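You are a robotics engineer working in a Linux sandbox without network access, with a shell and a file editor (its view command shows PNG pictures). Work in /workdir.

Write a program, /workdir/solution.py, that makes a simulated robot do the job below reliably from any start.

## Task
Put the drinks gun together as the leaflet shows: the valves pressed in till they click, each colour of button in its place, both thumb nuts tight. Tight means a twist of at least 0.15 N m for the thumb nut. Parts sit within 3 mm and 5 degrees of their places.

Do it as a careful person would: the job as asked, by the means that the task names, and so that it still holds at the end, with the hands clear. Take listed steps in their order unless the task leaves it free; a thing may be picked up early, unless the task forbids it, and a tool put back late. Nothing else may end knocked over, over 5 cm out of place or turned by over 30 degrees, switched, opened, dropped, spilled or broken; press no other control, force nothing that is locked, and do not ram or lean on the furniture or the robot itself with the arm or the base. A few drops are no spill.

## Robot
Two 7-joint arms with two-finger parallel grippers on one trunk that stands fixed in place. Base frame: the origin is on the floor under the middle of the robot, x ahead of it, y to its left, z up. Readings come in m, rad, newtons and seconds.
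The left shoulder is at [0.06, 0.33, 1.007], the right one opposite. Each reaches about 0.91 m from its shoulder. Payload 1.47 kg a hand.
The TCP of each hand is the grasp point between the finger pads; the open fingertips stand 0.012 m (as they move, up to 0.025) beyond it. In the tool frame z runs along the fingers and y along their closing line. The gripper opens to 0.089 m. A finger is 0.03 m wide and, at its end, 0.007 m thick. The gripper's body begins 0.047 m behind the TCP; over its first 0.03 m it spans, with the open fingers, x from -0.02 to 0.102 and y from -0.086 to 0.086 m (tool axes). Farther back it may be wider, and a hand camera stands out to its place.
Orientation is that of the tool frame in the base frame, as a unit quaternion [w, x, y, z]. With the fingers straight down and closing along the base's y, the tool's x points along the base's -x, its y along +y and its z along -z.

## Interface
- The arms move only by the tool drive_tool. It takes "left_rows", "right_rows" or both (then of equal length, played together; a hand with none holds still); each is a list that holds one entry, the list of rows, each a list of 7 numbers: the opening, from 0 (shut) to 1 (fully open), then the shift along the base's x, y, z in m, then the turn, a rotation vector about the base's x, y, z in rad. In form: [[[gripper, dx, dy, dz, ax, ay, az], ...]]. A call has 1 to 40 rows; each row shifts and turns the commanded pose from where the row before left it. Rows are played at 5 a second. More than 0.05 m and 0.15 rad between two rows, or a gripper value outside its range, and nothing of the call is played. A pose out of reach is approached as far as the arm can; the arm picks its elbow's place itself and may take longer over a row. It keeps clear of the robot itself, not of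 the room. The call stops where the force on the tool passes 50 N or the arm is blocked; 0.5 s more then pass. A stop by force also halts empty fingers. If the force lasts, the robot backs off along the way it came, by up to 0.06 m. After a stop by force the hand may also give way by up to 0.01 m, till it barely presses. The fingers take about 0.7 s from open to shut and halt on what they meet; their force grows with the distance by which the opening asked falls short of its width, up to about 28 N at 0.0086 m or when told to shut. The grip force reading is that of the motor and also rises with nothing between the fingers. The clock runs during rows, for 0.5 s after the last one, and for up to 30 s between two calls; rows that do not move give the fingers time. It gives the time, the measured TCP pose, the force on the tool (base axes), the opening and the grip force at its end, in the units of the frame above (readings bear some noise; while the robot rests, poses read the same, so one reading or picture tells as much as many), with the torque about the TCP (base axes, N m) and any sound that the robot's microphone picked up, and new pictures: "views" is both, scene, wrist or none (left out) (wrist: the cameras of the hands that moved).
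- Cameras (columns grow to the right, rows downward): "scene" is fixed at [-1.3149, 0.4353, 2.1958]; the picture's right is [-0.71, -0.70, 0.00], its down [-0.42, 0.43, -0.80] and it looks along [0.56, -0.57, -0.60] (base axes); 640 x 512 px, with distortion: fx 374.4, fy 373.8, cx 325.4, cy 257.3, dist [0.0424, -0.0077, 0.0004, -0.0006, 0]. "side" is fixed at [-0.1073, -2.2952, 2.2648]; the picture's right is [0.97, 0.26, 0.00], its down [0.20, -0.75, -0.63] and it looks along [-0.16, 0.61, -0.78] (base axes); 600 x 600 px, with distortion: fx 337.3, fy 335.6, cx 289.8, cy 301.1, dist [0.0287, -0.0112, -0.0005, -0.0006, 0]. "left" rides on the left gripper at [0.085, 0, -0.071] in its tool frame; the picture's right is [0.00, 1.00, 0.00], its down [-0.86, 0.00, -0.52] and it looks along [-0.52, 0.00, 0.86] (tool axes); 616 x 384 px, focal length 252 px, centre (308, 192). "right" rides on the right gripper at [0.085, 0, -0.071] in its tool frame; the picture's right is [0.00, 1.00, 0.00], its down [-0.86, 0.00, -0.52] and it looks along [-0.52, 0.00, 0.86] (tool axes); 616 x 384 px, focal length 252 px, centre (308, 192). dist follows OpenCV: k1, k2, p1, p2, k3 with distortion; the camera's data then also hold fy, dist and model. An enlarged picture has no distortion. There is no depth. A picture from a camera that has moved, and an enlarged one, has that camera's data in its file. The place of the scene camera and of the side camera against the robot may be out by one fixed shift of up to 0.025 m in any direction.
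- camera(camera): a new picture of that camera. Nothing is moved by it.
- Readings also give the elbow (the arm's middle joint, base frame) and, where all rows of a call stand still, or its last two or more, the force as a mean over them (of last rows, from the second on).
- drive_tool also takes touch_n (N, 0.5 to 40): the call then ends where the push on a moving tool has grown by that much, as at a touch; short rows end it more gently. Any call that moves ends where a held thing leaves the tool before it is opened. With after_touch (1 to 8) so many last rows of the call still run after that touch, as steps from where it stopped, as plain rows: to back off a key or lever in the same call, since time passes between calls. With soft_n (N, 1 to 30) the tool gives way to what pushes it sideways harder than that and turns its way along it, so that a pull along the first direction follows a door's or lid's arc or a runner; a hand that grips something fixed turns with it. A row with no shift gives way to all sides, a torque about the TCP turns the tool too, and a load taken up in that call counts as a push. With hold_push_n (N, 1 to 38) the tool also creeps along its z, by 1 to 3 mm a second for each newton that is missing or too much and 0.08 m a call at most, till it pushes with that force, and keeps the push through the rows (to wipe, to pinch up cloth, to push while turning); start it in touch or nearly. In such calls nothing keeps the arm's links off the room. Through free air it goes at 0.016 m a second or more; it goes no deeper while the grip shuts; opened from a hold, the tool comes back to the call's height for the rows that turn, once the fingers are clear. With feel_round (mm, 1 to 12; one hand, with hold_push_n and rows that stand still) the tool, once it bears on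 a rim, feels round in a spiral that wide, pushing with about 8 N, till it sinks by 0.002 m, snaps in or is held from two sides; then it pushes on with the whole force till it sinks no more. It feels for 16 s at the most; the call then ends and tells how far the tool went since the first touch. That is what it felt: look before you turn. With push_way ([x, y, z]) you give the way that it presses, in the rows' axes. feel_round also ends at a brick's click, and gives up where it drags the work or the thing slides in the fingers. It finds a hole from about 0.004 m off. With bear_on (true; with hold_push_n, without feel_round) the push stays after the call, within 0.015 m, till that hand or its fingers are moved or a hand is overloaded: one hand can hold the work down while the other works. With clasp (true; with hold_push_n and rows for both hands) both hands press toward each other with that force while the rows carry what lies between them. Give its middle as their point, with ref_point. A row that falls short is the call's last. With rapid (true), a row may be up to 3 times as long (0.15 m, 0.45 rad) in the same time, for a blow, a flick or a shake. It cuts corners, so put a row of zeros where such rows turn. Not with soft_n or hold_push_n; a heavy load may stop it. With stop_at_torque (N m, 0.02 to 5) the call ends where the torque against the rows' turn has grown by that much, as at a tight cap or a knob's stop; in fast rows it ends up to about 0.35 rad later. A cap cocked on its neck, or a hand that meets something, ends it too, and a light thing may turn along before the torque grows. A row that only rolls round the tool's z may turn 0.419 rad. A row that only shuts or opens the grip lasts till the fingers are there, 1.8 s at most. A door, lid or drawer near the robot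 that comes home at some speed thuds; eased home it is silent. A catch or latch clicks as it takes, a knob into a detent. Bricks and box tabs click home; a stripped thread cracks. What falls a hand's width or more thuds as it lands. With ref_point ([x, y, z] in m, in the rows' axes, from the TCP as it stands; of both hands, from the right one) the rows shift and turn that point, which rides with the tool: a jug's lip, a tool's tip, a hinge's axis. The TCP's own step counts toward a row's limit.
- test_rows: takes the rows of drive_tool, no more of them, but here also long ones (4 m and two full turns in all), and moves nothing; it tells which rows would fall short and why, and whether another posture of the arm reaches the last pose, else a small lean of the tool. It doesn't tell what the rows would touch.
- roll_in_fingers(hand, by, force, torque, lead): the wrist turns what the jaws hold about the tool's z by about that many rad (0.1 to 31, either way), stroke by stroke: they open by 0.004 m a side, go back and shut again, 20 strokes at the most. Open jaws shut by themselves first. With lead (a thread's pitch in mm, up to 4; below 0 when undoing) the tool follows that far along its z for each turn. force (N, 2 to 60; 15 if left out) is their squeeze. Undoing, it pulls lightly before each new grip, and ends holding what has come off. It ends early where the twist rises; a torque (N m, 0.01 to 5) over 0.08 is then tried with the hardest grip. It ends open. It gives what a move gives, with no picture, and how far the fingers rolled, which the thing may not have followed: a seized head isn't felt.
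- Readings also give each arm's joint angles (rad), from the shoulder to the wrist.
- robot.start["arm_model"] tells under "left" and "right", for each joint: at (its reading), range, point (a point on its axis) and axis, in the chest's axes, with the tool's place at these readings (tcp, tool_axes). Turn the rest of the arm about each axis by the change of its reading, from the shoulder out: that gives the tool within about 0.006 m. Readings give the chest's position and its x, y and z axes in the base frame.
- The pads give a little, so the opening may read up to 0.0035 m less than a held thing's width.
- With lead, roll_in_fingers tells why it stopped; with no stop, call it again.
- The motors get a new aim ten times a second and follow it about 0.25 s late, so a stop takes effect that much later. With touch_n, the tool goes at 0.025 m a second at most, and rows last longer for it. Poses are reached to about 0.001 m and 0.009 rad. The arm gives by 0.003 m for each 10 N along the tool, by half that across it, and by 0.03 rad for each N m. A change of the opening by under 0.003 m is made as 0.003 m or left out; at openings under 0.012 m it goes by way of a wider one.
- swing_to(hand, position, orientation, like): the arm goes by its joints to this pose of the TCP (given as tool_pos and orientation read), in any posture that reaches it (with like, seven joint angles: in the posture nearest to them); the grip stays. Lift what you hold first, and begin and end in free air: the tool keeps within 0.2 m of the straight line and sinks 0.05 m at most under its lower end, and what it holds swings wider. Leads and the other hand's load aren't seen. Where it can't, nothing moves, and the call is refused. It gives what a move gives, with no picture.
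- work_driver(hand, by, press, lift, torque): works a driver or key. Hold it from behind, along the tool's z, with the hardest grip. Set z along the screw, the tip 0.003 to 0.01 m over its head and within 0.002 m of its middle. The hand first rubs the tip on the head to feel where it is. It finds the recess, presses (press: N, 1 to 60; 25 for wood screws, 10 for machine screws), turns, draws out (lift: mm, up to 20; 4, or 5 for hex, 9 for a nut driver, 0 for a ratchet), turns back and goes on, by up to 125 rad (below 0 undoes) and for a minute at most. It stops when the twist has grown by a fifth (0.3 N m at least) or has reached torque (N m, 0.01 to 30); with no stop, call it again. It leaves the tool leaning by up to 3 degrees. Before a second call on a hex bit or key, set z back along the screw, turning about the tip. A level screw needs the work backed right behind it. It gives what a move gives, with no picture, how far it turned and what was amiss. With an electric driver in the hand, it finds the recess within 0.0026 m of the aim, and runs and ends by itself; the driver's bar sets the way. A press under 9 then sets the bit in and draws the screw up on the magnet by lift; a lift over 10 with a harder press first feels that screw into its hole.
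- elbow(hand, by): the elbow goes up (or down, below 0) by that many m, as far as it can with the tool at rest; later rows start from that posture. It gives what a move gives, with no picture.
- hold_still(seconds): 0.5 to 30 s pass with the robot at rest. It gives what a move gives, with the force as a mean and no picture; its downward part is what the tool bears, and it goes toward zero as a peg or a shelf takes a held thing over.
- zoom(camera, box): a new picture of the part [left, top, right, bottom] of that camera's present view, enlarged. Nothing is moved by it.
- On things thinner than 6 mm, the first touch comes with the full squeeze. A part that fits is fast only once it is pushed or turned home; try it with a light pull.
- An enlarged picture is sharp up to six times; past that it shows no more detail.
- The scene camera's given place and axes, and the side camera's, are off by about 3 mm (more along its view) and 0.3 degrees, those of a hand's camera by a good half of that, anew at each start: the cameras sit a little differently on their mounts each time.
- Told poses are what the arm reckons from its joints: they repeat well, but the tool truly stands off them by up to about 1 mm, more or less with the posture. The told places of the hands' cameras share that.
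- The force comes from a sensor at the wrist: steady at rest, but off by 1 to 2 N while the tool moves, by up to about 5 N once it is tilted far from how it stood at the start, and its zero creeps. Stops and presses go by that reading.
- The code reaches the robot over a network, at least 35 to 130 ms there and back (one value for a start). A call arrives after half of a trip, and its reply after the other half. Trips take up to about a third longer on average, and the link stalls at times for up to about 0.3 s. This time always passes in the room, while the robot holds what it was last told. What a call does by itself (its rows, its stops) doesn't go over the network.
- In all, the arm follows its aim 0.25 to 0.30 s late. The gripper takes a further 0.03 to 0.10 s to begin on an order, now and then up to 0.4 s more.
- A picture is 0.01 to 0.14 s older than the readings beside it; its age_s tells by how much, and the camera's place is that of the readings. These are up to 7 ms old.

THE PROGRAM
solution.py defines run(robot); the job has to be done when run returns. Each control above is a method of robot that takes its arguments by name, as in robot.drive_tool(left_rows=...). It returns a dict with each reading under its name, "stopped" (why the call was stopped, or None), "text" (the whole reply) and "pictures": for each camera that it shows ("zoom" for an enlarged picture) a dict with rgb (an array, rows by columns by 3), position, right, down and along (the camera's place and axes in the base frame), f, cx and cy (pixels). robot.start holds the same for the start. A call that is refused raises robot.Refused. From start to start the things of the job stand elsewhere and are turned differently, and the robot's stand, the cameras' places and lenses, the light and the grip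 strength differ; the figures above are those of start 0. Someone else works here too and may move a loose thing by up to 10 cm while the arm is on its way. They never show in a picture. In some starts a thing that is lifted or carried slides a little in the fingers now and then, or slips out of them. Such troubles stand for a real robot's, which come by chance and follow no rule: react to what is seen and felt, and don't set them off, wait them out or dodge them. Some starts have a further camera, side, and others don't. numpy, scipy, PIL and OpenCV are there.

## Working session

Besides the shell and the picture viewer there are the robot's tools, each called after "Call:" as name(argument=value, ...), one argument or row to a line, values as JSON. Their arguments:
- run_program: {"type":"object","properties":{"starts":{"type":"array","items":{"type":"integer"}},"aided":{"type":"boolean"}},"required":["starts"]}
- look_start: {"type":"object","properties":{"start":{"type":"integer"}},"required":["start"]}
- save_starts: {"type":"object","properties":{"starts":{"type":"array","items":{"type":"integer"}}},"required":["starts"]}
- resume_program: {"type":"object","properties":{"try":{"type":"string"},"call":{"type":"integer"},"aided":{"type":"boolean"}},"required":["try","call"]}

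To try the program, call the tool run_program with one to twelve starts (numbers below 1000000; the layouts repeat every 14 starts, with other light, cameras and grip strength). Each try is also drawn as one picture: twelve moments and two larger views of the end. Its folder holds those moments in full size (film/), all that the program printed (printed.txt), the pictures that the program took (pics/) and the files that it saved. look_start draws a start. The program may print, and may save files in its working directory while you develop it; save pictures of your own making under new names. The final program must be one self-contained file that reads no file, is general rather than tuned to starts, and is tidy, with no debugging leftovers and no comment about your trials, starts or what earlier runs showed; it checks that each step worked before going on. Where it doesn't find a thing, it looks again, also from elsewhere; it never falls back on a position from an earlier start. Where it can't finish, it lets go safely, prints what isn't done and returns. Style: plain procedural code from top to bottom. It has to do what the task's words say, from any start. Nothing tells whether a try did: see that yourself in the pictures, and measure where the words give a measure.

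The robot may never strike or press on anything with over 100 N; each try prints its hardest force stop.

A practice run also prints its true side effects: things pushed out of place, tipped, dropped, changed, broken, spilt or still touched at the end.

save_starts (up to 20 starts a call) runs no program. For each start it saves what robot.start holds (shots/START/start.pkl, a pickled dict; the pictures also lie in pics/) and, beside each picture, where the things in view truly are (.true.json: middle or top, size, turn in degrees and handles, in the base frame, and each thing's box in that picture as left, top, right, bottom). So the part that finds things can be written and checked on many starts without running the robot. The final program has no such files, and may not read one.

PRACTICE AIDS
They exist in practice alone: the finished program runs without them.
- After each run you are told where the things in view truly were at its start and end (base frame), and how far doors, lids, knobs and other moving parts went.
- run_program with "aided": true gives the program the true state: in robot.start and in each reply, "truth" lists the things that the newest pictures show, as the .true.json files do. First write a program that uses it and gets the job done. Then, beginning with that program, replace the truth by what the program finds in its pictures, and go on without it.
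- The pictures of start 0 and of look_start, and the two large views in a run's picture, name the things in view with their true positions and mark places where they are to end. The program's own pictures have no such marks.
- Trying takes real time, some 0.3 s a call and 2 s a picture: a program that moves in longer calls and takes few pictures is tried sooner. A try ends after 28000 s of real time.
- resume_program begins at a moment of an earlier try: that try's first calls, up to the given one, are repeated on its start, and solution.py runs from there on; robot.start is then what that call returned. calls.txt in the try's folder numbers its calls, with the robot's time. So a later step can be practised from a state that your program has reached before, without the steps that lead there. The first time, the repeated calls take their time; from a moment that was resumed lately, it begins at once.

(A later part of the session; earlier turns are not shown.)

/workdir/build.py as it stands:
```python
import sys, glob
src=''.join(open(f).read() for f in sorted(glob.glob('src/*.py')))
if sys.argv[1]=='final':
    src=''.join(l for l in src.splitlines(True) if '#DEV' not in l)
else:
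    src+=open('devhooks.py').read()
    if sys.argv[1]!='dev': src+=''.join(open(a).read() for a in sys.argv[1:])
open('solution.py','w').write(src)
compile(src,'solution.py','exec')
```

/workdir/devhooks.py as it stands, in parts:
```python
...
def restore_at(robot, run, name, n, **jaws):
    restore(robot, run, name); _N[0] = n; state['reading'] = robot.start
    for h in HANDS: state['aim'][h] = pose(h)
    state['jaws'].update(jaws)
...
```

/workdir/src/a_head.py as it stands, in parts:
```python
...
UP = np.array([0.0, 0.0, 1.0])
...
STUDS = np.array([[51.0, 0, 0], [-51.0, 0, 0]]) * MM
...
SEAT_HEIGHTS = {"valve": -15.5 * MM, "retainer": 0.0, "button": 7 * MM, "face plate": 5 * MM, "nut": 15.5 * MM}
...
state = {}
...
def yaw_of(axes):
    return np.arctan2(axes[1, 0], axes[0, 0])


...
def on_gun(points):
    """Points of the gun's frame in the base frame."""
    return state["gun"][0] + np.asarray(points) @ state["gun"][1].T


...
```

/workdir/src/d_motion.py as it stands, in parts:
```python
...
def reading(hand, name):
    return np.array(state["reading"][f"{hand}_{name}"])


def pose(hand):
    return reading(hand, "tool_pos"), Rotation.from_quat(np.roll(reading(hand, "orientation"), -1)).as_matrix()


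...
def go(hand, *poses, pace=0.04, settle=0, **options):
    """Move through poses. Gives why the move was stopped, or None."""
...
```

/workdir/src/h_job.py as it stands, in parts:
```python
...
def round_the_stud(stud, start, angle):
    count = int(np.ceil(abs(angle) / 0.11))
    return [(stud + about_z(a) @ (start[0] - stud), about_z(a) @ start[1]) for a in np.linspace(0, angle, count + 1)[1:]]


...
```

```bash
cd /workdir && cat src/g_handle.py src/g_stray.py
```

```text
# ---------------------------------------------------------------- taking and placing

def grip_pose(kind, place, yaw, tilt, shift=0.0, roll=0.0, higher=0.0):
    """The tool's pose for holding an upright part whose foot is at place."""
    grip = GRIPS[kind]
    corner = place + (grip["height"] + higher) * UP + (shift - grip["behind"]) * heading(yaw)
    return corner_pose(corner, yaw, tilt, grip["width"], roll)


def pick_pose(part, angle, style):
    """The tool's pose for taking a part as it lies, turned by angle from the part's own yaw."""
    (place, axes), (offset, tool) = part["pose"], grip_pose(part["kind"], np.zeros(3), angle, *style)
    return place + axes @ offset, axes @ tool


def plans_for(part, seats, hand):
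    """The ways for a hand to take a part and to put it on one of the seats, each with its cost.

    A plate close to the gun is taken off its middle or with the hand rolled away, one that lies flat higher up.
    """
    kind, blocks = part["kind"], obstacles(part)
    taking, leaving = hand_points(GRIPS[kind]["take"]), hand_points(GRIPS[kind]["release"])
    turns, shifts, rolls, heights = np.radians(np.arange(-180, 180, 15)), [0], [0], [0]
    if kind in PLATES:
        turns, shifts, rolls = (0, np.pi), (0, -0.01, 0.01), (0, -0.08, 0.08, -0.16, 0.16, -0.24, 0.24)
        heights = [0, 1.3 * MM - GRIPS[kind]["height"]]
    for style in itertools.product((0.45, 0.55, 0.65, 0.75), shifts, rolls, heights):
        tilt, shift, roll, higher = style
        base = ((tilt - 0.65) / 0.14) ** 2 + 250 * abs(shift) + 30 * abs(roll) + 2000 * higher
        base += 4 * (hand != state["working"])
        picks = [pick_pose(part, angle, style) for angle in turns]
        pick_costs = [pose_cost(hand, pick, taking, blocks) for pick in picks]
        for seat, end_turn in itertools.product(seats, turns) if np.isfinite(min(pick_costs)) else ():
            foot = on_gun(seat) + (ENTRIES[kind]["deepest"] + 0.04 * abs(roll)) * UP
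            yaw = yaw_of(state["gun"][1]) + end_turn
            end = grip_pose(kind, foot, yaw, *style)
            end_cost = pose_cost(hand, end, leaving, blocks)
            if kind == "nut":
                end_cost += reach_cost(hand, grip_pose(kind, foot, yaw - NUT_STROKE, tilt))
            for pick, pick_cost, pick_turn in zip(picks, pick_costs, turns):
                straight = kind in PLATES or (kind == "button" and pick_turn == end_turn)
                cost = base + pick_cost + end_cost + 0.2 * abs(pick_turn - end_turn)
                cost += 7 * (kind == "button" and not straight)
                if np.isfinite(cost):
                    yield {"cost": cost, "hand": hand, "seat": seat, "style": style, "tilt": tilt, "pick": pick,
                           "pick_turn": pick_turn, "pick_cost": pick_cost, "end": end, "yaw": yaw, "straight": straight}


def best_plan(part, seats):
    """The easiest way to take a part straight to one of the seats, or None."""
    if part["pose"][1][2, 2] < (0.7 if part["kind"] in PLATES else 0.999):
        return None
    plans = sorted((plan for hand in HANDS for plan in plans_for(part, seats, hand)), key=lambda plan: plan["cost"])
    if not plans:
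        return None
    hand = plans[0]["hand"]
    use(hand)
    for plan in [plan for plan in plans if plan["hand"] == hand and plan["cost"] < plans[0]["cost"] + 6][:24:3]:
        pick, end = plan["pick"], plan["end"]
        if reachable(hand, [raised(pick, 0.1), pick, raised(pick, 0.1), raised(end, 0.05), end]):
            return plan
    return plans[0]


def measure_loose(hand, part):
    """Measure a part from close above, where the hand now is. Gives whether it shows there."""
    kind, (place, axes) = part["kind"], part["pose"]
    pic = look(hand, middle_of(kind, place, axes), 0.16 if kind in PLATES else 0.06)
    freedoms = level_slides(6 * MM) + [spin(UP, 0.06)] if kind in PLATES else level_slides(9 * MM)
    fitted, support = match_part([pic], part["name"], part["pose"], freedoms, step=(0.8 if kind in PLATES else 0.5) * MM)
    log("measure", part["name"], (fitted[0] - place) / MM, fitted[0] / MM, support)  #DEV
    if support < (0.5 if kind in PLATES else 0.38):
        return False
    if kind == "button" and axes[2, 2] > 0.999:
        fitted = fitted[0], about_z(label_yaw(pic, fitted[0], yaw_of(axes)))
    part["pose"] = fitted
    return True


def grasp(hand, part, approach, width, slack=3 * MM, in_hand=None):
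    """Follow the approach till the open jaws are round a part, and shut them."""
    state["loose"] = [other for other in state["loose"] if other is not part]
    state["mishaps"].append(approach[-1])
    if go(hand, *approach[1:], pace=5 * MM, touch_n=5):
        raise Trouble("the fingers met something on their way to it")
    shut = set_jaws(hand, 0.0) + MM
    if shut < 6 * MM or abs(shut - width) > slack:
        raise Trouble("the fingers did not shut on it")
    state["mishaps"].pop()
    place, axes = pose(hand)
    in_hand = in_hand or ((part["pose"][0] - place) @ axes, axes.T @ part["pose"][1])
    state["held"] = dict(part, in_hand=in_hand, width=max(width, shut))


def take(part, plan):
    hand, kind, yaw = plan["hand"], part["kind"], yaw_of(part["pose"][1])
    state["jaws"][hand] = GRIPS[kind]["take"]
    travel(hand, raised(plan["pick"], 0.075 if kind in PLATES else 0.04))
    if not measure_loose(hand, part):
        raise Trouble("it is no longer where it was seen")
    label_turn = (yaw_of(part["pose"][1]) - yaw) * (kind == "button")
    target = pick_pose(part, plan["pick_turn"] - label_turn, plan["style"])
    move(hand, raised(target, 0.04), settle=1)
    grasp(hand, part, [raised(target, 0.04), target], GRIPS[kind]["width"])
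    move(hand, raised(target, 0.012), raised(target, 0.04), pace=7 * MM)


def holding(hand):
    return bool(state["held"]) and state["jaws"][hand] == 0 and reading(hand, "opening") > 5 * MM


def held_pose(hand):
    (place, axes), (offset, turned) = pose(hand), state["held"]["in_hand"]
    return place + axes @ offset, axes @ turned


def measure_held(hand):
    """See how the part now sits between the pads: it can slide along them and pitch."""
    if not holding(hand):
        raise Trouble("the part slipped out of the fingers")
    kind, (place, axes), start = state["held"]["kind"], pose(hand), held_pose(hand)
    ahead, side = start[1].T[:2] if kind in PLATES else (heading(yaw_of(axes)), axes[:, 1])
    pic = look(hand, start[0] + part_height(kind) * UP, 0.15 if kind in PLATES else 0.05)
    if kind in PLATES:
        fitted, support = fit_part([pic], kind, *start, [slide(ahead, 8 * MM), slide(side, 0.8 * MM), slide(UP, 3 * MM),
                                                       spin(side, 0.1)], step=0.8 * MM)
        fitted, support = fit_part([pic], kind, *fitted, [slide(side, MM), slide(UP, MM), spin(ahead, 0.1), spin(UP, 0.01)])
    else:
        fitted, support = fit_part([pic], kind, *start, [slide(ahead, 7 * MM), slide(side, MM)])
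        pitched, better = fit_part([pic], kind, *fitted, [slide(ahead, 5 * MM), spin(side, 0.25)])
        log("  pitched", (pitched[0] - start[0]) @ ahead / MM, Rotation.from_matrix(pitched[1] @ start[1].T).as_rotvec() @ side, better)  #DEV
        if better > support + 0.04:
            fitted, support = pitched, better
    log("held", np.array([ahead, side, UP]) @ (fitted[0] - start[0]) / MM, np.array([ahead, side, UP]) @ Rotation.from_matrix(fitted[1] @ start[1].T).as_rotvec() / MM, support)  #DEV
    if support > 0.3:
        state["held"]["in_hand"] = (fitted[0] - place) @ axes, axes.T @ fitted[1]


def seat_pose(plan):
    """The tool's pose that has the held part upright on its seat."""
    offset, turned = state["held"]["in_hand"]
    axes = plan["end"][1]
    axes = Rotation.align_vectors([UP], [axes @ turned[:, 2]])[0].as_matrix() @ axes
    if plan["straight"]:
        askew = wrap(yaw_of(state["gun"][1]) - yaw_of(axes @ turned), np.pi)
        axes = about_z(np.clip(askew, -0.12, 0.12)) @ axes
    return on_gun(plan["seat"]) - axes @ offset, axes


def work_in(hand, kind, level):
    """Sink the held part toward its seat, pushing harder where it sticks. Gives the height left over it."""
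    entry = ENTRIES[kind]
    feel_down(hand, pose(hand)[0][2] - level - entry["deepest"])
    for push in entry["pushes"]:
        left = pose(hand)[0][2] - level
        log("left", push, left / MM)  #DEV
        if left < entry["deepest"] + 2 * MM or (push > 8 and left > entry["rim"] - 1.2 * MM):
            break
        bear_down(hand, push)
        if kind in PLATES:
            wiggle(hand)
            if force(hand)[2] < push - 1:
                rest = pose(hand)[0][2] - level - entry["deepest"]
                go(hand, raised(state["aim"][hand], -rest), pace=1.5 * MM, touch_n=3)
    left = pose(hand)[0][2] - level
    if force(hand)[2] > 2.5:
        bear_down(hand, 0)
    return left


def insert(plan):
    """Work the held part into its seat, a little aside if it lands on the rim. Gives the height left over the seat."""
    hand, kind = plan["hand"], state["held"]["kind"]
    entry = ENTRIES[kind]
    travel(hand, raised(seat_pose(plan), obstacles()[:, -1].max() + 0.015 - on_gun(plan["seat"])[2]))
    for aside in np.array([(0, 0), (0, 0), (1.5, 0), (-1.5, 0), (0, 1.3), (0, -1.3)]) * MM:
        measure_held(hand)
        place, axes = seat_pose(plan)
        place = place + about_z(plan["yaw"]) @ np.append(aside, 0)
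        settle_at(hand, raised((place, axes), entry["rim"] + 5 * MM))
        left = work_in(hand, kind, place[2])
        log("in", left / MM, (pose(hand)[0] - place) / MM)  #DEV
        if left < entry["enough"] and holding(hand):
            return left
        move(hand, raised(pose(hand), entry["rim"] + 8 * MM - left), pace=6 * MM, settle=1)
    raise Trouble("it would not go into its place")


def release(hand):
    set_jaws(hand, GRIPS[state["held"]["kind"]]["release"])
    state["held"] = None


# ---------------------------------------------------------------- parts that have fallen or been moved

def colour_spots(pic, before, name):
    """Points, each with a score, where the colour of a round part shows that no known part explains."""
    alike, blur = likeness(pic, name), 4.5 * MM * pic["f"] / (pic["eye"][2] - table_height())
    score = alike * (0.4 + 0.6 * (1 if pic is before else novelty(pic, before)))
    for kind, place, axes in known_parts():
        if kind in STACKS:
            outline = project(pic, place + 1.15 * part_points(kind) @ axes.T).clip(-9999, 9999)
            cv2.fillConvexPoly(score, cv2.convexHull(np.int32(outline)), 0)
    score = cv2.GaussianBlur(score, (0, 0), blur) - 0.7 * cv2.GaussianBlur(alike, (0, 0), 3 * blur)
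    rows, columns = np.nonzero((score == maximum_filter(score, 21)) & (score > 0.06))
    blocks, spots = obstacles(), []
    for value, *pixel in sorted(zip(score[rows, columns], columns, rows), reverse=True)[:8]:
        ray = np.linspace(on_level(pic, pixel, table_height() + 0.12), on_level(pic, pixel, table_height()), 120)
        clear = gaps(ray, blocks).min(axis=1)
        landing = np.argmax(clear < MM)
        spots += [(value, ray[max(landing - 6, 0)], 0.0), (0.5 * value, ray[np.argmax(clear < 6 * MM)], 0.0)]
    return spots


def suspects(name, views):
    """Points, the likeliest first, where a missing part may be, each with a guess at its yaw."""
    if name in PLATES:
        spots = [spot for pic, _ in views for height in (0.015, 0.045, 0.09)
                 for spot in hole_patterns(pic, table_height() + height, PLATES[name]["hole"])]
    else:
        spots = [spot for pic, before in views for spot in colour_spots(pic, before, name)]
    chosen = []
    for _, point, yaw in sorted(spots, key=lambda spot: -spot[0]):
        if in_kit_area(point, 0.1) and all(np.linalg.norm(point - other) > 0.018 for other, _ in chosen):
            chosen.append((point, yaw))
    return chosen


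def two_looks(point, span):
    """Two pictures of what lies at a point, from places well apart that have a clear sight of it."""
    ball, blocks = point + 8 * MM * np.vstack([np.eye(3), -np.eye(3)[:2]]), obstacles()

    def drawback(spot):
        sight = sight_lines(ball, spot + 0.19 * UP, 0.15, 3 * MM)[:, 2:]
        return np.mean(gaps(sight, blocks).min(axis=(1, 2)) < 0) + np.linalg.norm(spot - point)

    spots = [point + state["gun"][1] @ [x, y, 0] for x in (-0.05, 0.01, 0.06)
             for y in (-0.2, -0.13, -0.06, 0.0, 0.06, 0.13, 0.2)]
    pics, eyes = [], []
    for spot in sorted(spots, key=drawback):
        if all(np.linalg.norm(spot - other) > 0.1 for other in eyes):
            try:
                pic = look(look_down(spot, 0.19, yaw_of(state["gun"][1])), point, span)
            except Trouble:
                continue
            if not pics or np.linalg.norm(pic["eye"] - pics[0]["eye"]) > 0.07:
                pics.append(pic)
                eyes.append(spot)
            if len(pics) == 2:
                return pics
    raise Trouble("a place can't be seen from two sides")


def tipped(yaw, tilt):
    """The axes of a round part whose top has fallen by tilt toward yaw."""
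    return about_z(yaw) @ turn([0, tilt, 0])


def fit_stray(pics, name, point, yaw):
    """Fit a part in any attitude near a point to two pictures. Gives its pose and how well it fits."""
    ray = unit(point - pics[0]["eye"])
    side = unit(np.cross(ray, pics[1]["eye"] - point))
    if name in PLATES:
        attitudes = [about_z(yaw + askew) @ turn([roll, pitch, 0]) for askew in (-0.08, -0.04, 0, 0.04, 0.08)
                     for roll in (-0.6, -0.35, 0, 0.35, 0.6) for pitch in (-0.6, -0.35, 0, 0.35, 0.6)]
        stages = (1, (10, 10, 0), 0, 2.5, 12), (2, (3, 3, 27), 0, 2.5, 5), (2, (2, 2, 4), 0.2, 2.5, 2)
    else:
        attitudes = [tipped(2 * np.pi * share / count, np.radians(tilt)) for tilt, count in
                     ((0, 1), (35, 10), (68, 20), (92, 24), (115, 20), (145, 10), (180, 1)) for share in range(count)]
        stages = (1, (15, 15, 0), 0, 1.3, 20), (2, (2, 2, 18), 0, 1.3, 6), (2, (1, 1, 2.5), 0.2, 1.2, 1)
    fits = [((point - middle_of(kind_of(name), 0, axes), axes), 0.0) for axes in attitudes]
    for count, reaches, lean, step, kept in (*stages, (2, (0.6, 0.6, 1.2), 0.04, 0.8, 1)):
        slides = [slide(way, reach * MM) for way, reach in zip((side, np.cross(ray, side), ray), reaches) if reach]
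        fits = [match_part(pics[:count], name, start, slides + [
            spin(axis, lean * share) for axis, share in zip(start[1].T, (1, 1, 0.15 * (name in PLATES))) if lean * share],
            step=step * MM, polished=int(lean > 0)) for start, _ in fits]
        fits = sorted(fits, key=lambda fit: -fit[1])[:kept]
    return fits[0]


def settled(kind, place, axes):
    """A measured pose, made level if it nearly is and put down on what is right under it."""
    middle = middle_of(kind, place, axes)
    if abs(axes[2, 2]) > np.cos(0.04 if kind in PLATES else 0.12):
        axes = Rotation.align_vectors([UP * np.sign(axes[2, 2])], [axes[:, 2]])[0].as_matrix() @ axes
    place = middle - middle_of(kind, 0, axes)
    points, blocks = place + part_points(kind) @ axes.T, obstacles()
    heights = points[:, 2:] - blocks[:, -1]
    over = (gaps(points * [1, 1, 0], solid(blocks) - [0, 0, 0, 0, 0, 0, 1, 0]) < -MM) & (heights > -4 * MM)
    gap = heights[over].min(initial=1.0)
    return place - UP * gap * (gap < 4 * MM), axes


def locate(name, point, yaw=0.0):
    """Look closely whether a part is near a point; if so, add it to the loose ones. Gives it, or None."""
    kind = kind_of(name)
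    pics = two_looks(point, 0.17 if kind in PLATES else 0.08)
    (place, axes), support = fit_stray(pics, name, point, yaw)
    middle = middle_of(kind, place, axes)
    log("locate", name, point / MM, middle / MM, axes[:, 2], support)  #DEV
    if support < (0.5 if kind in PLATES else 0.38) or any(
            other[0] == kind and np.linalg.norm(middle_of(*other) - middle) < 8 * MM for other in known_parts()):
        return None
    place, axes = settled(kind, place, axes)
    if kind in STACKS and axes[2, 2] > 0.999:
        axes = about_z(label_yaw(pics[0], place, yaw_of(state["gun"][1])) if kind == "button" else 0)
    state["loose"].append({"kind": kind, "name": name, "pose": (place, axes), "stray": True})
    return state["loose"][-1]


def still_there(part, pics):
    fits = [match_part([pic], part["name"], part["pose"], level_slides(2.5 * MM), step=0.8 * MM, polished=1)
            for pic in pics]
    log("  still", part["name"], np.array([support for _, support in fits]))  #DEV
    return max(support for _, support in fits) > 0.45


def take_stock():
    """Look the table over again: keep the parts that are where they were, and search for the others."""
    views = look_over(USUAL_VIEWS)
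    state["loose"] = [part for part in state["loose"] if still_there(part, [pic for pic, _ in views])]
    for further in (False, True):
        names = [name for name in dict.fromkeys(state["wanted"]) if missing(name)]
        if names and further:
            views = look_over(FURTHER_VIEWS)
        for name in names:
            for point, yaw in suspects(name, views)[:8]:
                if missing(name):
                    locate(name, point, yaw)
```

```bash
cd /workdir && cat src/g_tip.py src/h_job.py devhooks.py
```

```text
# ---------------------------------------------------------------- setting parts right

def bite(kind, offset, turned):
    """Where the two pads meet a round part, and how much of its length they then hold.

    The part's pose is given in the tool's axes, from the middle of the pads' ends.
    """
    def under_pads(points, margin):
        return (np.abs(points[..., 0]) < 0.015 - margin) & (points[..., 2] < -margin)

    heights = np.arange(0.5 * MM, part_height(kind), MM)
    radii = STACKS[kind][np.searchsorted(STACKS[kind][:, 2], heights), 0]
    core = offset + heights[:, None] * turned[:, 2]
    skin = core[:, None] + radii[:, None, None] * (circle(0, 0, 0, 1, 24)[:, :3] @ turned.T)
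    covered = skin[under_pads(skin, -MM), 1]
    if not len(covered):
        return 0.0, 0.0, 0.0
    low, high = covered.min(), covered.max()
    if abs(turned[1, 2]) < 0.01:
        return low, high, MM * np.sum(under_pads(core, 2 * MM) & (2 * radii > high - low - 3.2 * MM))
    ends = [np.abs(skin[..., 1] - end) < 1.5 * MM for end in (low, high)]
    return low, high, 16 * MM * min(under_pads(skin[end], MM).mean() for end in ends)


def way_down(kind, offset, turned):
    """The tilt at which best to set down a part held so, and what that costs: least if it then stands."""
    axis = turned[:, 2]
    upright = np.arctan2(axis[0], -axis[2])
    for further, slack, cost in ((0, 0.3 if kind == "button" else 0.2, 0), (np.pi / 2, 0.25, 12),
                                 (-np.pi / 2, 0.25, 12), (np.pi, 0.2, 24)):
        wanted = wrap(upright + further)
        tilt = np.clip(wanted, TILTS[0], TILTS[-1])
        up = UP @ leaning(0, tilt)
        spare = -0.015 * abs(up[0]) - ((offset + part_points(kind) @ turned.T) @ up).min()
        if abs(tilt - wanted) <= slack and spare > (-2 if cost else 1.5) * MM:
            return tilt, cost + 12 * abs(tilt - wanted) + max(0, 3 - spare / MM)
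    return 0.0, np.inf


def loose_grips(part):
    """The ways to grip a round part however it lies, each with what it costs to set the part right from there.

    A part that lies nearly square to the pads is taken to come square; another one can only be moved.
    """
    kind, (place, axes) = part["kind"], part["pose"]
    middle, lowest = middle_of(kind, place, axes), (place + part_points(kind) @ axes.T)[:, 2].min()
    for angle, tilt in itertools.product(np.radians(np.arange(0, 360, 12)), TILTS):
        yaw = np.arctan2(axes[1, 2], axes[0, 2]) + angle
        tool = leaning(yaw, tilt)
        reach, hand = min((reach_cost(hand, (middle, tool)) + 3 * (hand != state["working"]), hand) for hand in HANDS)
        turned = tool.T @ axes
        askew = abs(turned[1, 2])
        if askew < 0.22:
            turned = Rotation.align_vectors([turned[:, 2] * [1, 0, 1]], [turned[:, 2]])[0].as_matrix() @ turned
        for ahead, height in itertools.product(np.arange(-21, 22, 3.0), (2, 4, 7, 10, 14, 19)) if reach < np.inf else ():
            corner = np.append(middle[:2], lowest + height * MM) + ahead * MM * heading(yaw)
            tips = corner + tool[:, 0] * (0.015 if tilt >= 0 else -0.015)
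            offset = (middle - tips) @ tool - middle_of(kind, 0, turned)
            low, high, length = bite(kind, offset, turned)
            if length >= 5 * MM and high - low > 9 * MM:
                end_tilt, cost = way_down(kind, offset, turned) if askew < 0.22 else (tilt, 18 + 6 * (askew < 0.97))
                shift = np.array([0, (low + high) / 2, -fingertip(high - low)])
                yield {"cost": cost + reach + 15 * askew * (askew < 0.22) + max(0, 5 - length / (2 * MM)), "hand": hand,
                       "yaw": yaw, "target": (tips + tool @ shift, tool), "width": high - low,
                       "in_hand": (offset - shift, turned), "end_tilt": end_tilt}


def best_grips(part):
    """The best few grips for which there is room, each with an opening and an approach from above or from behind."""
    blocks, found = obstacles(part), []
    for grip in sorted(loose_grips(part), key=lambda grip: grip["cost"]):
        if not np.isfinite(grip["cost"]) or (len(found) > 5 and grip["cost"] > found[5]["cost"]):
            break
        target = grip["target"]
        behind = target[0] - 0.04 * heading(grip["yaw"]), target[1]
        for spare, extra in ((13 * MM, 0), (8 * MM, 4)):
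            points = np.vstack([hand_points(grip["width"] + spare), hand_points(grip["width"])[:66]])
            cost, approach = crowding(points, target, solid(blocks)), [raised(target, 0.04), target]
            if not np.isfinite(cost) and np.isfinite(crowding(points, target, blocks)):
                approach = [raised(behind, 0.04), behind, target]
                cost = 3 + max(crowding(points, step, blocks) for step in steps_along(approach))
            if np.isfinite(cost):
                found.append(dict(grip, cost=grip["cost"] + cost + extra, opening=grip["width"] + spare, approach=approach))
        found.sort(key=lambda grip: grip["cost"])
    return found[:6]


def clear_spot(hand, tilt):
    """The tool's pose, at this tilt, for setting the held round part down where it is easy to take again."""
    blocks, options, (offset, turned) = obstacles(), [], state["held"]["in_hand"]
    points = np.vstack([hand_points(state["held"]["width"] + 9 * MM), load_points()])
    for x, y in itertools.product(np.arange(-0.235, 0.05, 0.025), np.arange(-0.2, 0.22, 0.025)):
        spot = on_gun([x, y, -GUN_HEIGHT])
        space = gaps(spot[None], solid(blocks[1:])).min()
        for swivel in (0, 0.4, -0.4, 0.8, -0.8) if space > 0.022 else ():
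            axes = leaning(bearing(hand, spot) + swivel, tilt)
            place = spot - axes @ middle_of(state["held"]["kind"], offset, turned)
            place[2] = spot[2] - (points @ axes.T)[:, 2].min()
            cost = pose_cost(hand, (place, axes), points, blocks[1:]) + max(0, 5 - space / 0.01) ** 2
            axis = axes @ turned[:, 2]
            if axis[2] < 0.8:
                lying = np.arctan2(axis[1], axis[0]) if axis[2] > -0.8 else bearing(hand, spot)
                onward = (spot, leaning(lying, TILTS[0])), (spot, leaning(lying + np.pi, TILTS[-1]))
                cost += min(30, *[pose_cost(hand, raised(then, 0.03), points, blocks) for then in onward])
            options.append((cost + 6 * np.linalg.norm(place - pose(hand)[0]), (place, axes)))
    options = [target for cost, target in sorted(options, key=lambda option: option[0]) if np.isfinite(cost)]
    if not options:
        raise Trouble("there is no free spot to set it down")
    return next((target for target in options[:24:3] if reachable(hand, [raised(target, 0.06), target])), options[0])


def set_down(hand, target):
    """Lower the held part to a pose of the tool till it touches, let it go and rise. Gives its middle."""
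    travel(hand, raised(target, 0.04))
    move(hand, raised(target, 9 * MM), pace=0.02, settle=2)
    feel_down(hand, 15 * MM, touch=2.0)
    middle, opening = middle_of(state["held"]["kind"], *held_pose(hand)), state["held"]["width"] + 9 * MM
    state["held"] = None
    set_jaws(hand, opening)
    lift(hand, 0.045)
    return middle


def set_right(part, grips):
    """Move a round part that has fallen over, or stands awkwardly, a step nearer to standing free. Gives it anew."""
    hand = grips[0]["hand"]
    use(hand)
    if hand not in state["calibrated"]:
        look_down(part["pose"][0], 0.25, yaw_of(state["gun"][1]), hand)
    grip = next((grip for grip in grips if grip["hand"] == hand and reachable(hand, grip["approach"])), grips[0])
    log("REGRIP", part["name"], hand, grip["cost"], "yaw", grip["yaw"], "tilt", np.arctan2(grip["target"][1][2, 0], -grip["target"][1][2, 2]), grip["end_tilt"], "axis", grip["in_hand"][1][:, 2], len(grip["approach"]), grip["width"], grip["opening"])  #DEV
    state["jaws"][hand] = grip["opening"]
    travel(hand, grip["approach"][0])
    seen = part["pose"][0]
    measure_loose(hand, part)
    approach = [(place + part["pose"][0] - seen, axes) for place, axes in grip["approach"]]
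    move(hand, approach[0], settle=1)
    grasp(hand, part, approach, grip["width"], 0.025, grip["in_hand"])
    state["held"]["end_tilt"] = grip["end_tilt"]
    move(hand, *[raised(step, 1.5 * MM) for step in approach[::-1]], pace=7 * MM)
    part = locate(part["name"], set_down(hand, clear_spot(hand, grip["end_tilt"])))
    if part is None:
        raise Trouble("it did not stay where it was set down")
    return part


def back_off():
    """After trouble: rise, and set down what the hand still holds where it can be taken again."""
    hand, held = state["working"], state["held"]
    if holding(hand) and not go(hand, raised(pose(hand), 0.045), pace=5 * MM, touch_n=12):
        offset, turned = held["in_hand"]
        if held["kind"] in PLATES:
            axes = held["pose"][1] @ turned.T
            set_down(hand, (held["pose"][0] - axes @ offset, axes))
        else:
            set_down(hand, clear_spot(hand, held.get("end_tilt", np.arctan2(turned[0, 2], -turned[2, 2]))))
        return
    state["held"] = None
    if state["jaws"][hand] == 0:
        set_jaws(hand, min(float(reading(hand, "opening")) + 6 * MM, FULL_OPENING))
    place, axes = pose(hand)
    if room(hand_points(state["jaws"][hand]), (place, axes), solid(obstacles()[1:])) < -3 * MM and axes[2, 0] > 0.8:
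        place = place - 0.04 * heading(yaw_of(axes))
    go(hand, (place, axes), raised((place, axes), 0.045), pace=0.01)


# ---------------------------------------------------------------- the job

def feel_top(hand, point, yaw, tilt, above, below, opening=0.0):
    """Touch a level top near point with the fingertips. Gives the pose for point and the height over it."""
    target = corner_pose(point, yaw, tilt, opening)
    state["jaws"][hand] = opening
    move(hand, raised(target, above + 6 * MM), settle=2)
    settle_at(hand, raised(target, above))
    touched = feel_down(hand, above + below)
    height = pose(hand)[0][2] - target[0][2] - 0.4 * MM
    log("top", touched, (pose(hand)[0] - target[0]) / MM)  #DEV
    if not touched:
        raise Trouble("it is not in its place")
    return target, height


def press_home(plan, left):
    """Press a valve that stands in its bore with the shut fingers till it clicks."""
    hand, top = plan["hand"], on_gun(plan["seat"]) + part_height("valve") * UP
    lift(hand, 0.02)
    for _ in range(3):
        target, _ = feel_top(hand, top, plan["yaw"], plan["tilt"], left + 4 * MM, 4 * MM)
        clicked = any("snap" in str(bear_down(hand, push).get("heard")) for push in (14, 21, 27, 33, 38, 43))
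        bear_down(hand, 3)
        height = pose(hand)[0][2] - target[0][2]
        log("pressed", clicked, height / MM)  #DEV
        move(hand, raised(target, 0.03), pace=0.012)
        if height < (3 if clicked else 1.5) * MM:
            return
    raise Trouble("it did not click home")


def pat_down(plan, left):
    """Feel with the fingertips on its long edges whether a plate lies on its seat, and work it down if not."""
    hand, (kind, seat) = plan["hand"], state["built"][-1]
    lift(hand, 0.03)
    for push in (4, 7, 10, 14, 0):
        target, left = feel_top(hand, on_gun(seat) + part_height(kind) * UP, plan["yaw"], plan["tilt"],
                                left + 4 * MM, 3 * MM, opening=0.046)
        if left < 1.3 * MM or not push:
            break
        bear_down(hand, push)
        wiggle(hand)
    move(hand, raised(target, 0.04), pace=0.012)
    if left > 2.2 * MM:
        raise Trouble("it does not lie flat on its seat")


def round_the_stud(stud, start, angle):
    count = int(np.ceil(abs(angle) / 0.11))
    return [(stud + about_z(a) @ (start[0] - stud), about_z(a) @ start[1]) for a in np.linspace(0, angle, count + 1)[1:]]


def start_thread(plan):
    """Turn the nut on its stud under a light push till a light pull no longer lifts it."""
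    hand, stud, start = plan["hand"], held_pose(plan["hand"])[0], pose(plan["hand"])
    for _ in range(9):
        preload = give(hand)[:3, :3] @ (-2.5 * UP)
        stroke = [start] + round_the_stud(stud, start, -NUT_STROKE)
        if go(hand, *[(place + preload, axes) for place, axes in stroke], stop_at_torque=0.25):
            return
        end = stroke[-1]
        go(hand, (end[0] - preload, end[1]), settle=3)
        pull = force(hand)[2]
        log("pull", pull, (pose(hand)[0] - end[0]) / MM)  #DEV
        go(hand, end)
        if pull < -1.2:
            return
        held = state["held"]
        release(hand)
        move(hand, *round_the_stud(stud, end, NUT_STROKE), settle=1)
        set_jaws(hand, 0.0)
        state["held"] = held
        if not holding(hand):
            raise Trouble("the nut fell off its stud")
    raise Trouble("the nut did not take the thread")


def tighten(plan):
    """Spin a started nut down by stroking its rim with the pads, then turn it tight in a grip."""
    hand, tilt, first = plan["hand"], plan["tilt"], plan["yaw"]
    yaw, foot, opening = first - NUT_STROKE / 2, on_gun(plan["seat"]), GRIPS["nut"]["release"]

    def beside(ahead, left):
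        return grip_pose("nut", foot + about_z(yaw) @ [ahead * MM, left * MM, 0], yaw, tilt)

    def spin_down(cycles):
        move(hand, beside(0, 0), pace=0.01)
        strokes = [beside(*corner) for corner in ((-9, -7), (0, -7), (9, -7), (9, 7), (0, 7), (-9, 7))]
        go(hand, beside(-9, 0), *strokes * cycles, beside(-9, 0), beside(0, 0))

    def thread_left():
        move(hand, raised(beside(0, 0), 0.022))
        _, height = feel_top(hand, foot + part_height("nut") * UP, yaw, tilt, 8 * MM, 3 * MM, opening=0.012)
        move(hand, raised(beside(0, 0), 0.022))
        set_jaws(hand, opening)
        return height

    spin_down(27)
    for _ in range(6):
        stops = 0
        while stops < 2:
            start = grip_pose("nut", foot, first, tilt)
            move(hand, start, pace=0.01, settle=1)
            if set_jaws(hand, 0.0) < 0.018:
                raise Trouble("the nut is not on its stud")
            before = reading(hand, "moment")[2]
            stopped = go(hand, *round_the_stud(foot, start, -NUT_STROKE), stop_at_torque=0.22 + 0.06 * stops, settle=2)
            tight = "torque" in (stopped or "") or reading(hand, "moment")[2] - before > 0.2
            log("stroke", stopped, reading(hand, "moment")[2] - before, yaw_of(pose(hand)[1]) - first)  #DEV
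            set_jaws(hand, opening)
            if not tight:
                break
            stops += 1
        left = thread_left()
        if stops == 2 and left < 1.5 * MM:
            return
        spin_down(int(np.clip(4 + left / (0.25 * MM), 4, 24)))
    raise Trouble("the nut did not come tight")


def check_seated(name, plan):
    """Look at the gun from above: a button or a plate has to show on its seat."""
    kind, seat = state["built"][-1]
    pic = inspect_gun(plan["hand"], plan["yaw"])
    if kind not in ("valve", "nut"):
        place = on_gun(seat)
        (found, _), support = match_part([pic], name, (place, state["gun"][1]), level_slides(4 * MM), step=0.8 * MM)
        log("seated", name, (found - place) / MM, support)  #DEV
        if support < 0.28 or np.linalg.norm(found - place) > 2.8 * MM:
            raise Trouble("it does not sit in its place")


def loose_part(name):
    """The loose part of this name to take next: one that has strayed, else the nearest."""
    parts = [part for part in state["loose"] if part["name"] == name]
    if not parts:
        raise Trouble("it is nowhere to be seen")
    shoulder = state["shoulder"][state["working"]]
    return min(parts, key=lambda part: np.linalg.norm(part["pose"][0] - shoulder) - ("stray" in part))


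def fetch(part, seats):
    """Take a part, after setting it right if it can't be taken well as it lies. Gives the plan for it."""
    for _ in range(6):
        plan = best_plan(part, seats)
        bother = plan["pick_cost"] if plan else np.inf
        grips = best_grips(part) if part["kind"] in STACKS and bother > 14 else []
        if grips and grips[0]["cost"] + 8 < bother:
            part = set_right(part, grips)
        elif plan:
            log("PLAN", part["name"], plan["hand"], "cost", plan["cost"], bother, plan["style"], "yaws", yaw_of(plan["pick"][1]), plan["yaw"])  #DEV
            hand, yaw = state["seen_from"] or (None, 0.0)
            if hand != plan["hand"] or (part["kind"] in PLATES and abs(wrap(yaw - plan["yaw"])) > 0.3):
                inspect_gun(plan["hand"], plan["yaw"])
            take(part, plan)
            return plan
        else:
            break
    raise Trouble("no hand has the room and the reach to take it and put it in")


def sits_on(part, seat):
    offset = part["pose"][0] - on_gun(seat)
    return np.hypot(*offset[:2]) < 3.5 * MM and offset[2] < ENTRIES[part["kind"]]["rim"] and part["pose"][1][2, 2] > 0.99


def return_to(part, plan):
    """Come back to a part that already sits on its seat, and grip it if it is a nut. Gives its height over the seat."""
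    hand, kind = plan["hand"], part["kind"]
    inspect_gun(hand, plan["yaw"])
    left = part["pose"][0][2] - on_gun(plan["seat"])[2]
    part["pose"] = on_gun(plan["seat"]) + left * UP, part["pose"][1]
    target = grip_pose(kind, part["pose"][0], plan["yaw"], plan["tilt"])
    state["jaws"][hand] = GRIPS[kind]["release"]
    travel(hand, raised(target, 0.04))
    state["loose"] = [other for other in state["loose"] if other is not part]
    if kind == "nut":
        grasp(hand, part, [raised(target, 0.04), target], GRIPS[kind]["width"])
    return left + 2 * MM


def install(name, places):
    """Fetch a part and fit it at a free one of these places; after trouble, look round and try again."""
    kind, count, plan = kind_of(name), len(state["built"]), None
    seats = [place + SEAT_HEIGHTS[kind] * UP for place in places]
    seats = [seat for seat in seats if not any(np.allclose(seat, taken) for _, taken in state["built"])]
    for attempt in range(7):
        try:
            if attempt:
                back_off()
            if attempt or missing(name):
                take_stock()
                snapshot()  #DEV
            part = loose_part(name)
            if plan and sits_on(part, plan["seat"]):
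                left = return_to(part, plan)
            else:
                plan = fetch(part, seats)
                left = insert(plan)
            if kind == "nut":
                start_thread(plan)
            if state["held"]:
                release(plan["hand"])
            state["built"].append((kind, plan["seat"]))
            if kind == "valve":
                press_home(plan, left)
            elif kind in PLATES:
                pat_down(plan, left)
            elif kind == "nut":
                tighten(plan)
            else:
                lift(plan["hand"], 0.03)
            check_seated(name, plan)
            state["wanted"].remove(name)
            checkpoint(f"b{count + 1}")  #DEV
            return
        except Trouble as trouble:
            print(f"{name}: {trouble}")
            log("TROUBLE", name, trouble)  #DEV
            del state["built"][count:]
            state["seen_from"] = None
    raise Trouble(f"the {name} could not be fitted")


def stand_clear():
    """Leave the working hand empty and away from the work."""
    if state["working"] and state["gun"] is not None and state["wanted"]:
        with contextlib.suppress(Trouble):
            back_off()
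    if state["working"] and not holding(state["working"]):
        with contextlib.suppress(Trouble):
            park(state["working"])


def run(robot):
    steps = [("valve", [bore]) for bore in BORES] + [("retainer", [np.zeros(3)])]
    steps += [(f"{colour} button", [bore]) for colour, bore in zip(LEAFLET_COLOURS, BORES)]
    steps += [("face plate", [np.zeros(3)]), ("nut", STUDS), ("nut", STUDS)]
    begin(robot)
    state["wanted"] = [name for name, _ in steps]
    try:
        find_gun()
        feel_gun_height()
        survey_kit()
        checkpoint("b0")  #DEV
        for name, places in steps:
            install(name, places)
        print("The drinks gun is put together.")
    except Trouble as trouble:
        print(f"Stopped: {trouble}. Not done: {', '.join(state['wanted'])}.")
    stand_clear()

# ---- dev hooks
import pickle as _pk, re as _re, time as _time
np.set_printoptions(precision=2, suppress=True, linewidth=200)
_N = [0]; _T = [None]; _LOG = open('log.txt', 'w')
def log(*a):
    print(f"[{_N[0]}]", *[round(float(x), 3) if isinstance(x, (float, np.floating)) else x for x in a], file=_LOG, flush=True)
def trace(control, arguments, reply):
    _N[0] += 1
    if 'truth' in reply: _T[0] = reply['truth']
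    if control in ('zoom', 'camera'): return
    hands = [h for h in HANDS if h + '_rows' in arguments or arguments.get('hand') == h] or (list(HANDS) if control == 'hold_still' else [])
    extra = [l for l in reply['text'].split('\n') if not _re.match(r'(clock|left_|right_|chest|(left|right) joints allow)', l)]
    opts = {k: v for k, v in arguments.items() if not k.endswith('_rows') and k not in ('hand','like','position','orientation')}
    extra = [l for l in extra if not l.startswith('stops so far')]
    newkeys = [k for k in reply if not _re.match(r'(clock|left|right|chest|text|stopped|pictures|truth|stops|heard)', k)]
    if newkeys: extra.append(str({k: reply[k] for k in newkeys}))
    if control == 'test_rows':
        log('  test', extra); return
    for h in hands:
        log(' ', control[:5], h[0], len(arguments.get(h + '_rows', [[]])[0]), opts or '', 't', reply['clock'], np.array(reply[h + '_tool_pos']) * 1000, 'F', reply.get(h + '_mean force', reply[h + '_contact_force']), 'M', reply[h + '_moment'], 'w', round(reply[h + '_opening'] * 1000, 1), reply[h + '_gripper_force'], 'j', np.array(reply[h + '_joint angles']), _re.sub(r'; the commanded pose now.*got','',' | '.join(extra)).replace('the force on the tool changed by as much as was asked','touch'))
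def keep(pic):
    d = {k: v for k, v in pic.items() if k != 'rgb'}
    d['png'] = cv2.imencode('.png', pic['rgb'].astype(np.uint8))[1]
    d['state'] = {k: v for k, v in state.items() if k not in ('robot', 'reading', 'first_views')}
    pic['n'] = d['n'] = _N[0]; d['truth'] = _T[0]
    _pk.dump(d, open(f'p{_N[0]:04d}.pkl', 'wb'))

def checkpoint(name):
    log('CHECKPOINT', name)
    _pk.dump((_N[0], {k: v for k, v in state.items() if k != 'robot' and (k != 'first_views' or name == 'b0')}), open(f'cp_{name}.pkl', 'wb'))
def restore(robot, run, name):
    n, d = _pk.load(open(f'/workdir/runs/{run}/cp_{name}.pkl', 'rb')); _N[0] = n
    state.update(d); state['robot'] = robot
    state['first_views'] = _pk.load(open(f'/workdir/runs/{run}/cp_b0.pkl', 'rb'))[1]['first_views']
E3 = np.eye(3)
def restore_at(robot, run, name, n, **jaws):
    restore(robot, run, name); _N[0] = n; state['reading'] = robot.start
    for h in HANDS: state['aim'][h] = pose(h)
    state['jaws'].update(jaws)
def snapshot():
    r = state['robot'].camera(camera='side' if 'side' in state['robot'].start['pictures'] else 'scene'); _N[0] += 1
    if 'truth' in r:
        log('TRUTH', *[f"{t['name'][:6]}{t['centre']}t{t['tilt']}y{t['yaw']}" for t in r['truth']])
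```

```bash
cd /workdir && ls runs/023_start15 | grep -v pkl; cat runs/023_start15/printed.txt; ./L runs/023_start15 | grep -n "CHECKPOINT b14" ; ./L runs/023_start15 | awk '/CHECKPOINT b14/,/CHECKPOINT b15/' | cut -c1-260 | tail -70
```

```text
calls.txt
film
film.png
log.txt
pics
printed.txt
solution.py
The drinks gun is put together.
515:[406] CHECKPOINT b14
[406] CHECKPOINT b14
[407] test ['every row is in reach', "{'every row is in reach': ''}"]
[407] PLAN nut left cost 0.285 0.001 (0.65, 0, 0, 0) yaws -0.262 0.004
[408] test ['every row is in reach', "{'every row is in reach': ''}"]
[409] drive l 8 t 528.8 [787.6 105.3 810.5] F [0.83, -0.04, -0.17] M [0.0, 0.1, -0.05] w 35.9 0.0 
[410] measure nut [ 0.38 -0.53 0. ] [790.79 103.98 730.03] 0.548
[411] drive l 2 t 530.1 [787.4 104.2 810.5] F [0.6, 0.0, 0.1] M [0.0, 0.1, -0.05] w 35.9 0.0 
[412] drive l 9 {'touch_n': 5} t 532.6 [787.7 104.6 770.6] F [0.5, 0.2, -0.1] M [-0.02, 0.07, -0.06] w 35.9 0.0 
[413] drive l 1 t 533.6 [787.6 104.8 770.7] F [0.49, 0.24, -0.07] M [-0.01, 0.07, -0.06] w 22.9 27.9 
[414] drive l 7 t 535.9 [787.5 104.7 811. ] F [0.6, -0.4, -0.4] M [0.05, 0.08, -0.02] w 22.9 28.1 
[415] test ['every row is in reach', "{'every row is in reach': ''}"]
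[416] drive l 7 t 538.1 [804.7 14.9 884.2] F [0.62, -0.57, -0.47] M [0.01, 0.07, -0.02] w 22.9 28.1 
[417] pitched -0.782 -0.032 0.495
[417] held [ 0. 0.15 -0. ] [0. 0. 0.] 0.487
[418] drive l 3 t 539.6 [804.8 14.6 873.8] F [0.8, 0.0, -0.5] M [0.0, 0.11, -0.03] w 22.9 28.0 
[419] drive l 2 t 540.6 [804. 15. 873.9] F [0.6, -0.2, -0.6] M [0.02, 0.08, -0.02] w 22.9 28.0 
[420] drive l 7 {'touch_n': 3.0} t 542.6 [803.6 14.7 865.9] F [0.9, -0.2, 0.2] M [0.0, 0.15, -0.02] w 22.9 28.0 stopped in row 7 (left hand): touch
[420] left 3 6.2
[421] drive l 4 t 544.1 [803.5 14.7 865.8] F [1.47, -1.27, 2.66] M [0.08, 0.17, 0.0] w 22.9 27.9 
[422] drive l 4 t 545.6 [803.6 14.4 865.9] F [1.01, 0.38, -2.01] M [0.07, 0.12, -0.03] w 22.9 27.9 
[422] in 6.1 [-0.03 -0.65 6.2 ]
[423] drive l 9 {'stop_at_torque': 0.25} t 548.0 [804.4 16.7 865.7] F [-0.4, 0.5, 2.6] M [0.03, 0.12, -0.04] w 22.6 28.2 
[424] drive l 4 t 549.5 [804.5 16.7 865.7] F [-2.02, 0.61, -3.01] M [0.02, 0.04, -0.09] w 22.6 27.5 
[424] pull -3.0 [-0.03 -0.05 -0.2 ]
[425] drive l 1 t 550.4 [804.5 16.7 865.7] F [-3.6, 1.2, -0.3] M [0.04, 0.13, -0.1] w 22.6 28.1 
[426] drive l 1 t 551.9 [804.5 16.6 865.9] F [0.34, 0.03, -0.31] M [-0.01, 0.07, -0.08] w 29.2 0.1 
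[427] drive l 4 t 553.3 [803.7 16.9 859.9] F [0.8, -0.1, -0.1] M [0.0, 0.09, -0.06] w 29.2 0.0 
[428] drive l 40 t 562.0 [809.9 8.4 859.7] F [0.4, 2.5, 0.2] M [0.06, 0.05, -0.04] w 29.6 1.3 
[429] drive l 40 t 570.7 [793.1 16. 859.8] F [2.3, 2.4, -0.6] M [0.02, 0.1, -0.06] w 29.6 1.2 
[430] drive l 40 t 579.5 [805.9 20.4 859.5] F [0.7, -2.9, 0.1] M [-0.1, 0.06, -0.05] w 29.6 1.5 
[431] drive l 40 t 588.1 [809.2 8.3 859.9] F [0.3, 3.0, 0.0] M [0.02, 0.06, -0.06] w 29.6 1.4 
[432] drive l 5 t 589.8 [803.3 16.7 860. ] F [0.3, -0.2, 0.2] M [0.01, 0.06, -0.04] w 29.2 0.1 
[433] drive l 5 t 591.4 [803.1 14.4 860. ] F [0.5, 0.3, -0.1] M [-0.03, 0.06, -0.07] w 29.2 0.0 
[434] drive l 1 t 592.5 [803.2 14.7 859.7] F [0.61, 0.4, -0.03] M [-0.01, 0.07, -0.05] w 22.9 28.0 
[435] drive l 10 {'stop_at_torque': 0.22} t 595.2 [804.5 17.5 859.4] F [0.06, -0.22, -0.2] M [-0.03, 0.05, -0.08] w 22.9 28.1 
[435] stroke None -0.03 -0.801
[436] drive l 1 t 596.2 [804.6 17.4 860.5] F [0.38, 0.2, -0.62] M [-0.05, 0.09, -0.1] w 28.9 0.0 
[437] drive l 4 t 597.8 [803.1 16.6 882.3] F [0.4, 0.1, 0.1] M [-0.02, 0.08, -0.07] w 28.9 0.1 
[438] drive l 3 t 599.1 [804.3 16.1 884.1] F [0.61, 0.03, -0.17] M [-0.01, 0.08, -0.07] w 11.5 0.1 
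[439] drive l 2 t 600.2 [804.5 16.3 878. ] F [0.3, 0.1, 0.1] M [-0.02, 0.06, -0.06] w 11.5 0.1 
[440] drive l 8 {'touch_n': 3.0} t 602.5 [804.5 16.3 870.9] F [0.6, 0.1, 0.8] M [-0.03, 0.08, -0.08] w 11.5 0.1 stopped in row 8 (left hand): touch
[440] top True [0.48 0.14 0.95]
[441] drive l 1 t 603.5 [803.3 16.5 882. ] F [0.7, 0.1, 0.2] M [-0.01, 0.11, -0.07] w 11.5 0.1 
[442] drive l 1 t 604.6 [803.3 16.8 882.2] F [0.45, 0.07, -0.08] M [-0.01, 0.06, -0.06] w 28.9 0.1 
[443] drive l 3 t 605.8 [803.6 16.5 860.3] F [0.3, 0.0, -0.3] M [-0.01, 0.03, -0.05] w 28.9 0.0 
[444] drive l 39 t 614.3 [803.7 16.9 859.4] F [0.4, 0.1, -0.1] M [-0.03, 0.06, -0.07] w 28.9 0.1 
[445] drive l 5 t 616.0 [802.7 14.5 860. ] F [0.5, -0.2, -0.2] M [0.01, 0.05, -0.03] w 28.9 0.1 
[446] drive l 1 t 617.0 [802.8 14.8 860.1] F [0.6, -0.08, -0.21] M [0.0, 0.04, -0.03] w 22.9 27.9 
[447] drive l 10 {'stop_at_torque': 0.22} t 618.9 [803.4 16.4 859.7] F [0.9, 1.1, -0.5] M [-0.03, 0.06, -0.13] w 22.9 27.6 stopped in row 4 (left hand): the torque grew by the amount asked; the commanded pose is now the measured one
[447] stroke stopped in row 4 (left hand): the torque grew by the amount asked; the commanded pose is now the measured one -0.1 -0.346
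[448] drive l 1 t 619.9 [803.3 15.5 859.8] F [0.51, 0.24, -0.26] M [0.01, 0.06, -0.04] w 28.5 0.1 
[449] drive l 4 t 621.4 [802.3 14.5 859.9] F [0.7, 0.1, -0.2] M [-0.02, 0.08, -0.05] w 28.5 0.1 
[450] drive l 1 t 622.4 [802.3 14.7 860. ] F [0.47, 0.65, 0.0] M [-0.04, 0.09, -0.05] w 22.9 27.5 
[451] drive l 10 {'stop_at_torque': 0.28} t 623.9 [802.3 15.4 860. ] F [0.1, 1.7, -0.3] M [-0.01, 0.03, -0.18] w 22.6 27.9 stopped in row 3 (left hand): the torque grew by the amount asked; the commanded pose is now the measured one
[451] stroke stopped in row 3 (left hand): the torque grew by the amount asked; the commanded pose is now the measured one -0.13 -0.218
[452] drive l 1 t 625.5 [802.3 15.4 860. ] F [0.37, 0.12, -0.38] M [-0.02, 0.02, -0.06] w 29.2 0.1 
[453] drive l 2 t 626.6 [803.4 16.4 881.6] F [0.4, -0.1, -0.1] M [0.01, 0.06, -0.05] w 29.2 0.1 
[454] drive l 3 t 627.8 [804.5 16.6 883.9] F [0.52, -0.06, -0.14] M [0.01, 0.05, -0.05] w 12.6 0.1 
[455] drive l 2 t 628.9 [804.5 16.7 877.7] F [0.3, 0.1, 0.0] M [-0.02, 0.06, -0.06] w 12.6 0.0 
[456] drive l 2 t 629.9 [803.4 16.3 878. ] F [0.5, 0.3, -0.2] M [-0.05, 0.06, -0.09] w 12.6 0.1 
[457] drive l 8 {'touch_n': 3.0} t 632.4 [803.4 16.5 869.9] F [0.3, 0.1, 0.5] M [-0.03, 0.06, -0.07] w 11.8 0.0 stopped in row 8 (left hand): touch
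[457] top True [-0.62 0.34 -0.05]
[458] drive l 1 t 633.3 [803. 16.5 882. ] F [0.6, 0.1, 0.0] M [-0.01, 0.09, -0.07] w 12.6 0.0 
[459] drive l 1 t 634.3 [803.2 16.6 882. ] F [0.6, 0.05, -0.02] M [-0.01, 0.09, -0.07] w 29.2 0.0 
[460] test ['every row is in reach', "{'every row is in reach': ''}"]
[461] drive l 6 t 636.4 [694.7 15.1 888.4] F [0.0, 0.11, -0.12] M [0.0, 0.1, -0.05] w 88.8 0.1 
[462] gun [-0.9 0.08 0. ] 0.0 0.692 [755.02 14.8 803.53]
[462] CHECKPOINT b15
```

```bash
cd /workdir && cat x10.py | head -40; sed -n 440,452p runs/023_start15/calls.txt | cut -c1-200
```

```text
def run(robot):
    begin(robot); find_gun(); feel_gun_height()
    for p in survey_pictures(): pass
    r=robot.camera(camera='scene'); _pk.dump(r.get('truth'),open('truth.pkl','wb'))
    use('right'); h=look_down(state['gun'][0],0.2,yaw_of(state['gun'][1]),'right' if state['gun'][0][1]<0.3 else 'left')
    measure_gun(look(h,state['gun'][0],0.15)); park(h)
440 602.5 s drive_tool
441 603.5 s drive_tool
442 604.6 s drive_tool
443 605.8 s drive_tool
444 614.3 s drive_tool
445 616.0 s drive_tool
446 617.0 s drive_tool
447 618.9 s drive_tool
448 619.9 s drive_tool
449 621.4 s drive_tool
450 622.4 s drive_tool
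451 623.9 s drive_tool
452 625.5 s drive_tool
```

```bash
cd /workdir && cat > x12.py <<'EOF'
def nut_truth(robot):
    r = robot.camera(camera='left')
    return [(t['name'], t['centre'], t['yaw']) for t in r['truth'] if 'nut' in t['name']][:2]
def run(robot):
    restore_at(robot, '023_start15', 'b14', 446, left=0.0)
    hand = 'left'
    foot = on_gun(STUDS[0] + SEAT_HEIGHTS['nut'] * UP)
    m0 = reading(hand, 'moment')[2]
    print('start', m0, nut_truth(robot))
    def step(a):
        start = state['aim'][hand]
        go(hand, *round_the_stud(foot, start, a), settle=3)
        m = reading(hand, 'moment')[2]
        print(f"{a:+.2f} aim {yaw_of(state['aim'][hand][1]):.3f} is {yaw_of(pose(hand)[1]):.3f} M {m - m0:+.2f} F {reading(hand,'contact_force')} w {reading(hand,'opening')*1000:.1f}", [t[2] for t in nut_truth(robot) if t[1][2] > 0.8])
        return m - m0
    for i in range(30):
        if abs(step(-0.04)) > 0.45: break
    print([k for k in state['reading'] if k.startswith('left')])
    for i in range(12):
        step(0.02)
EOF
python3 build.py x12.py
```

```text
(no output)
```

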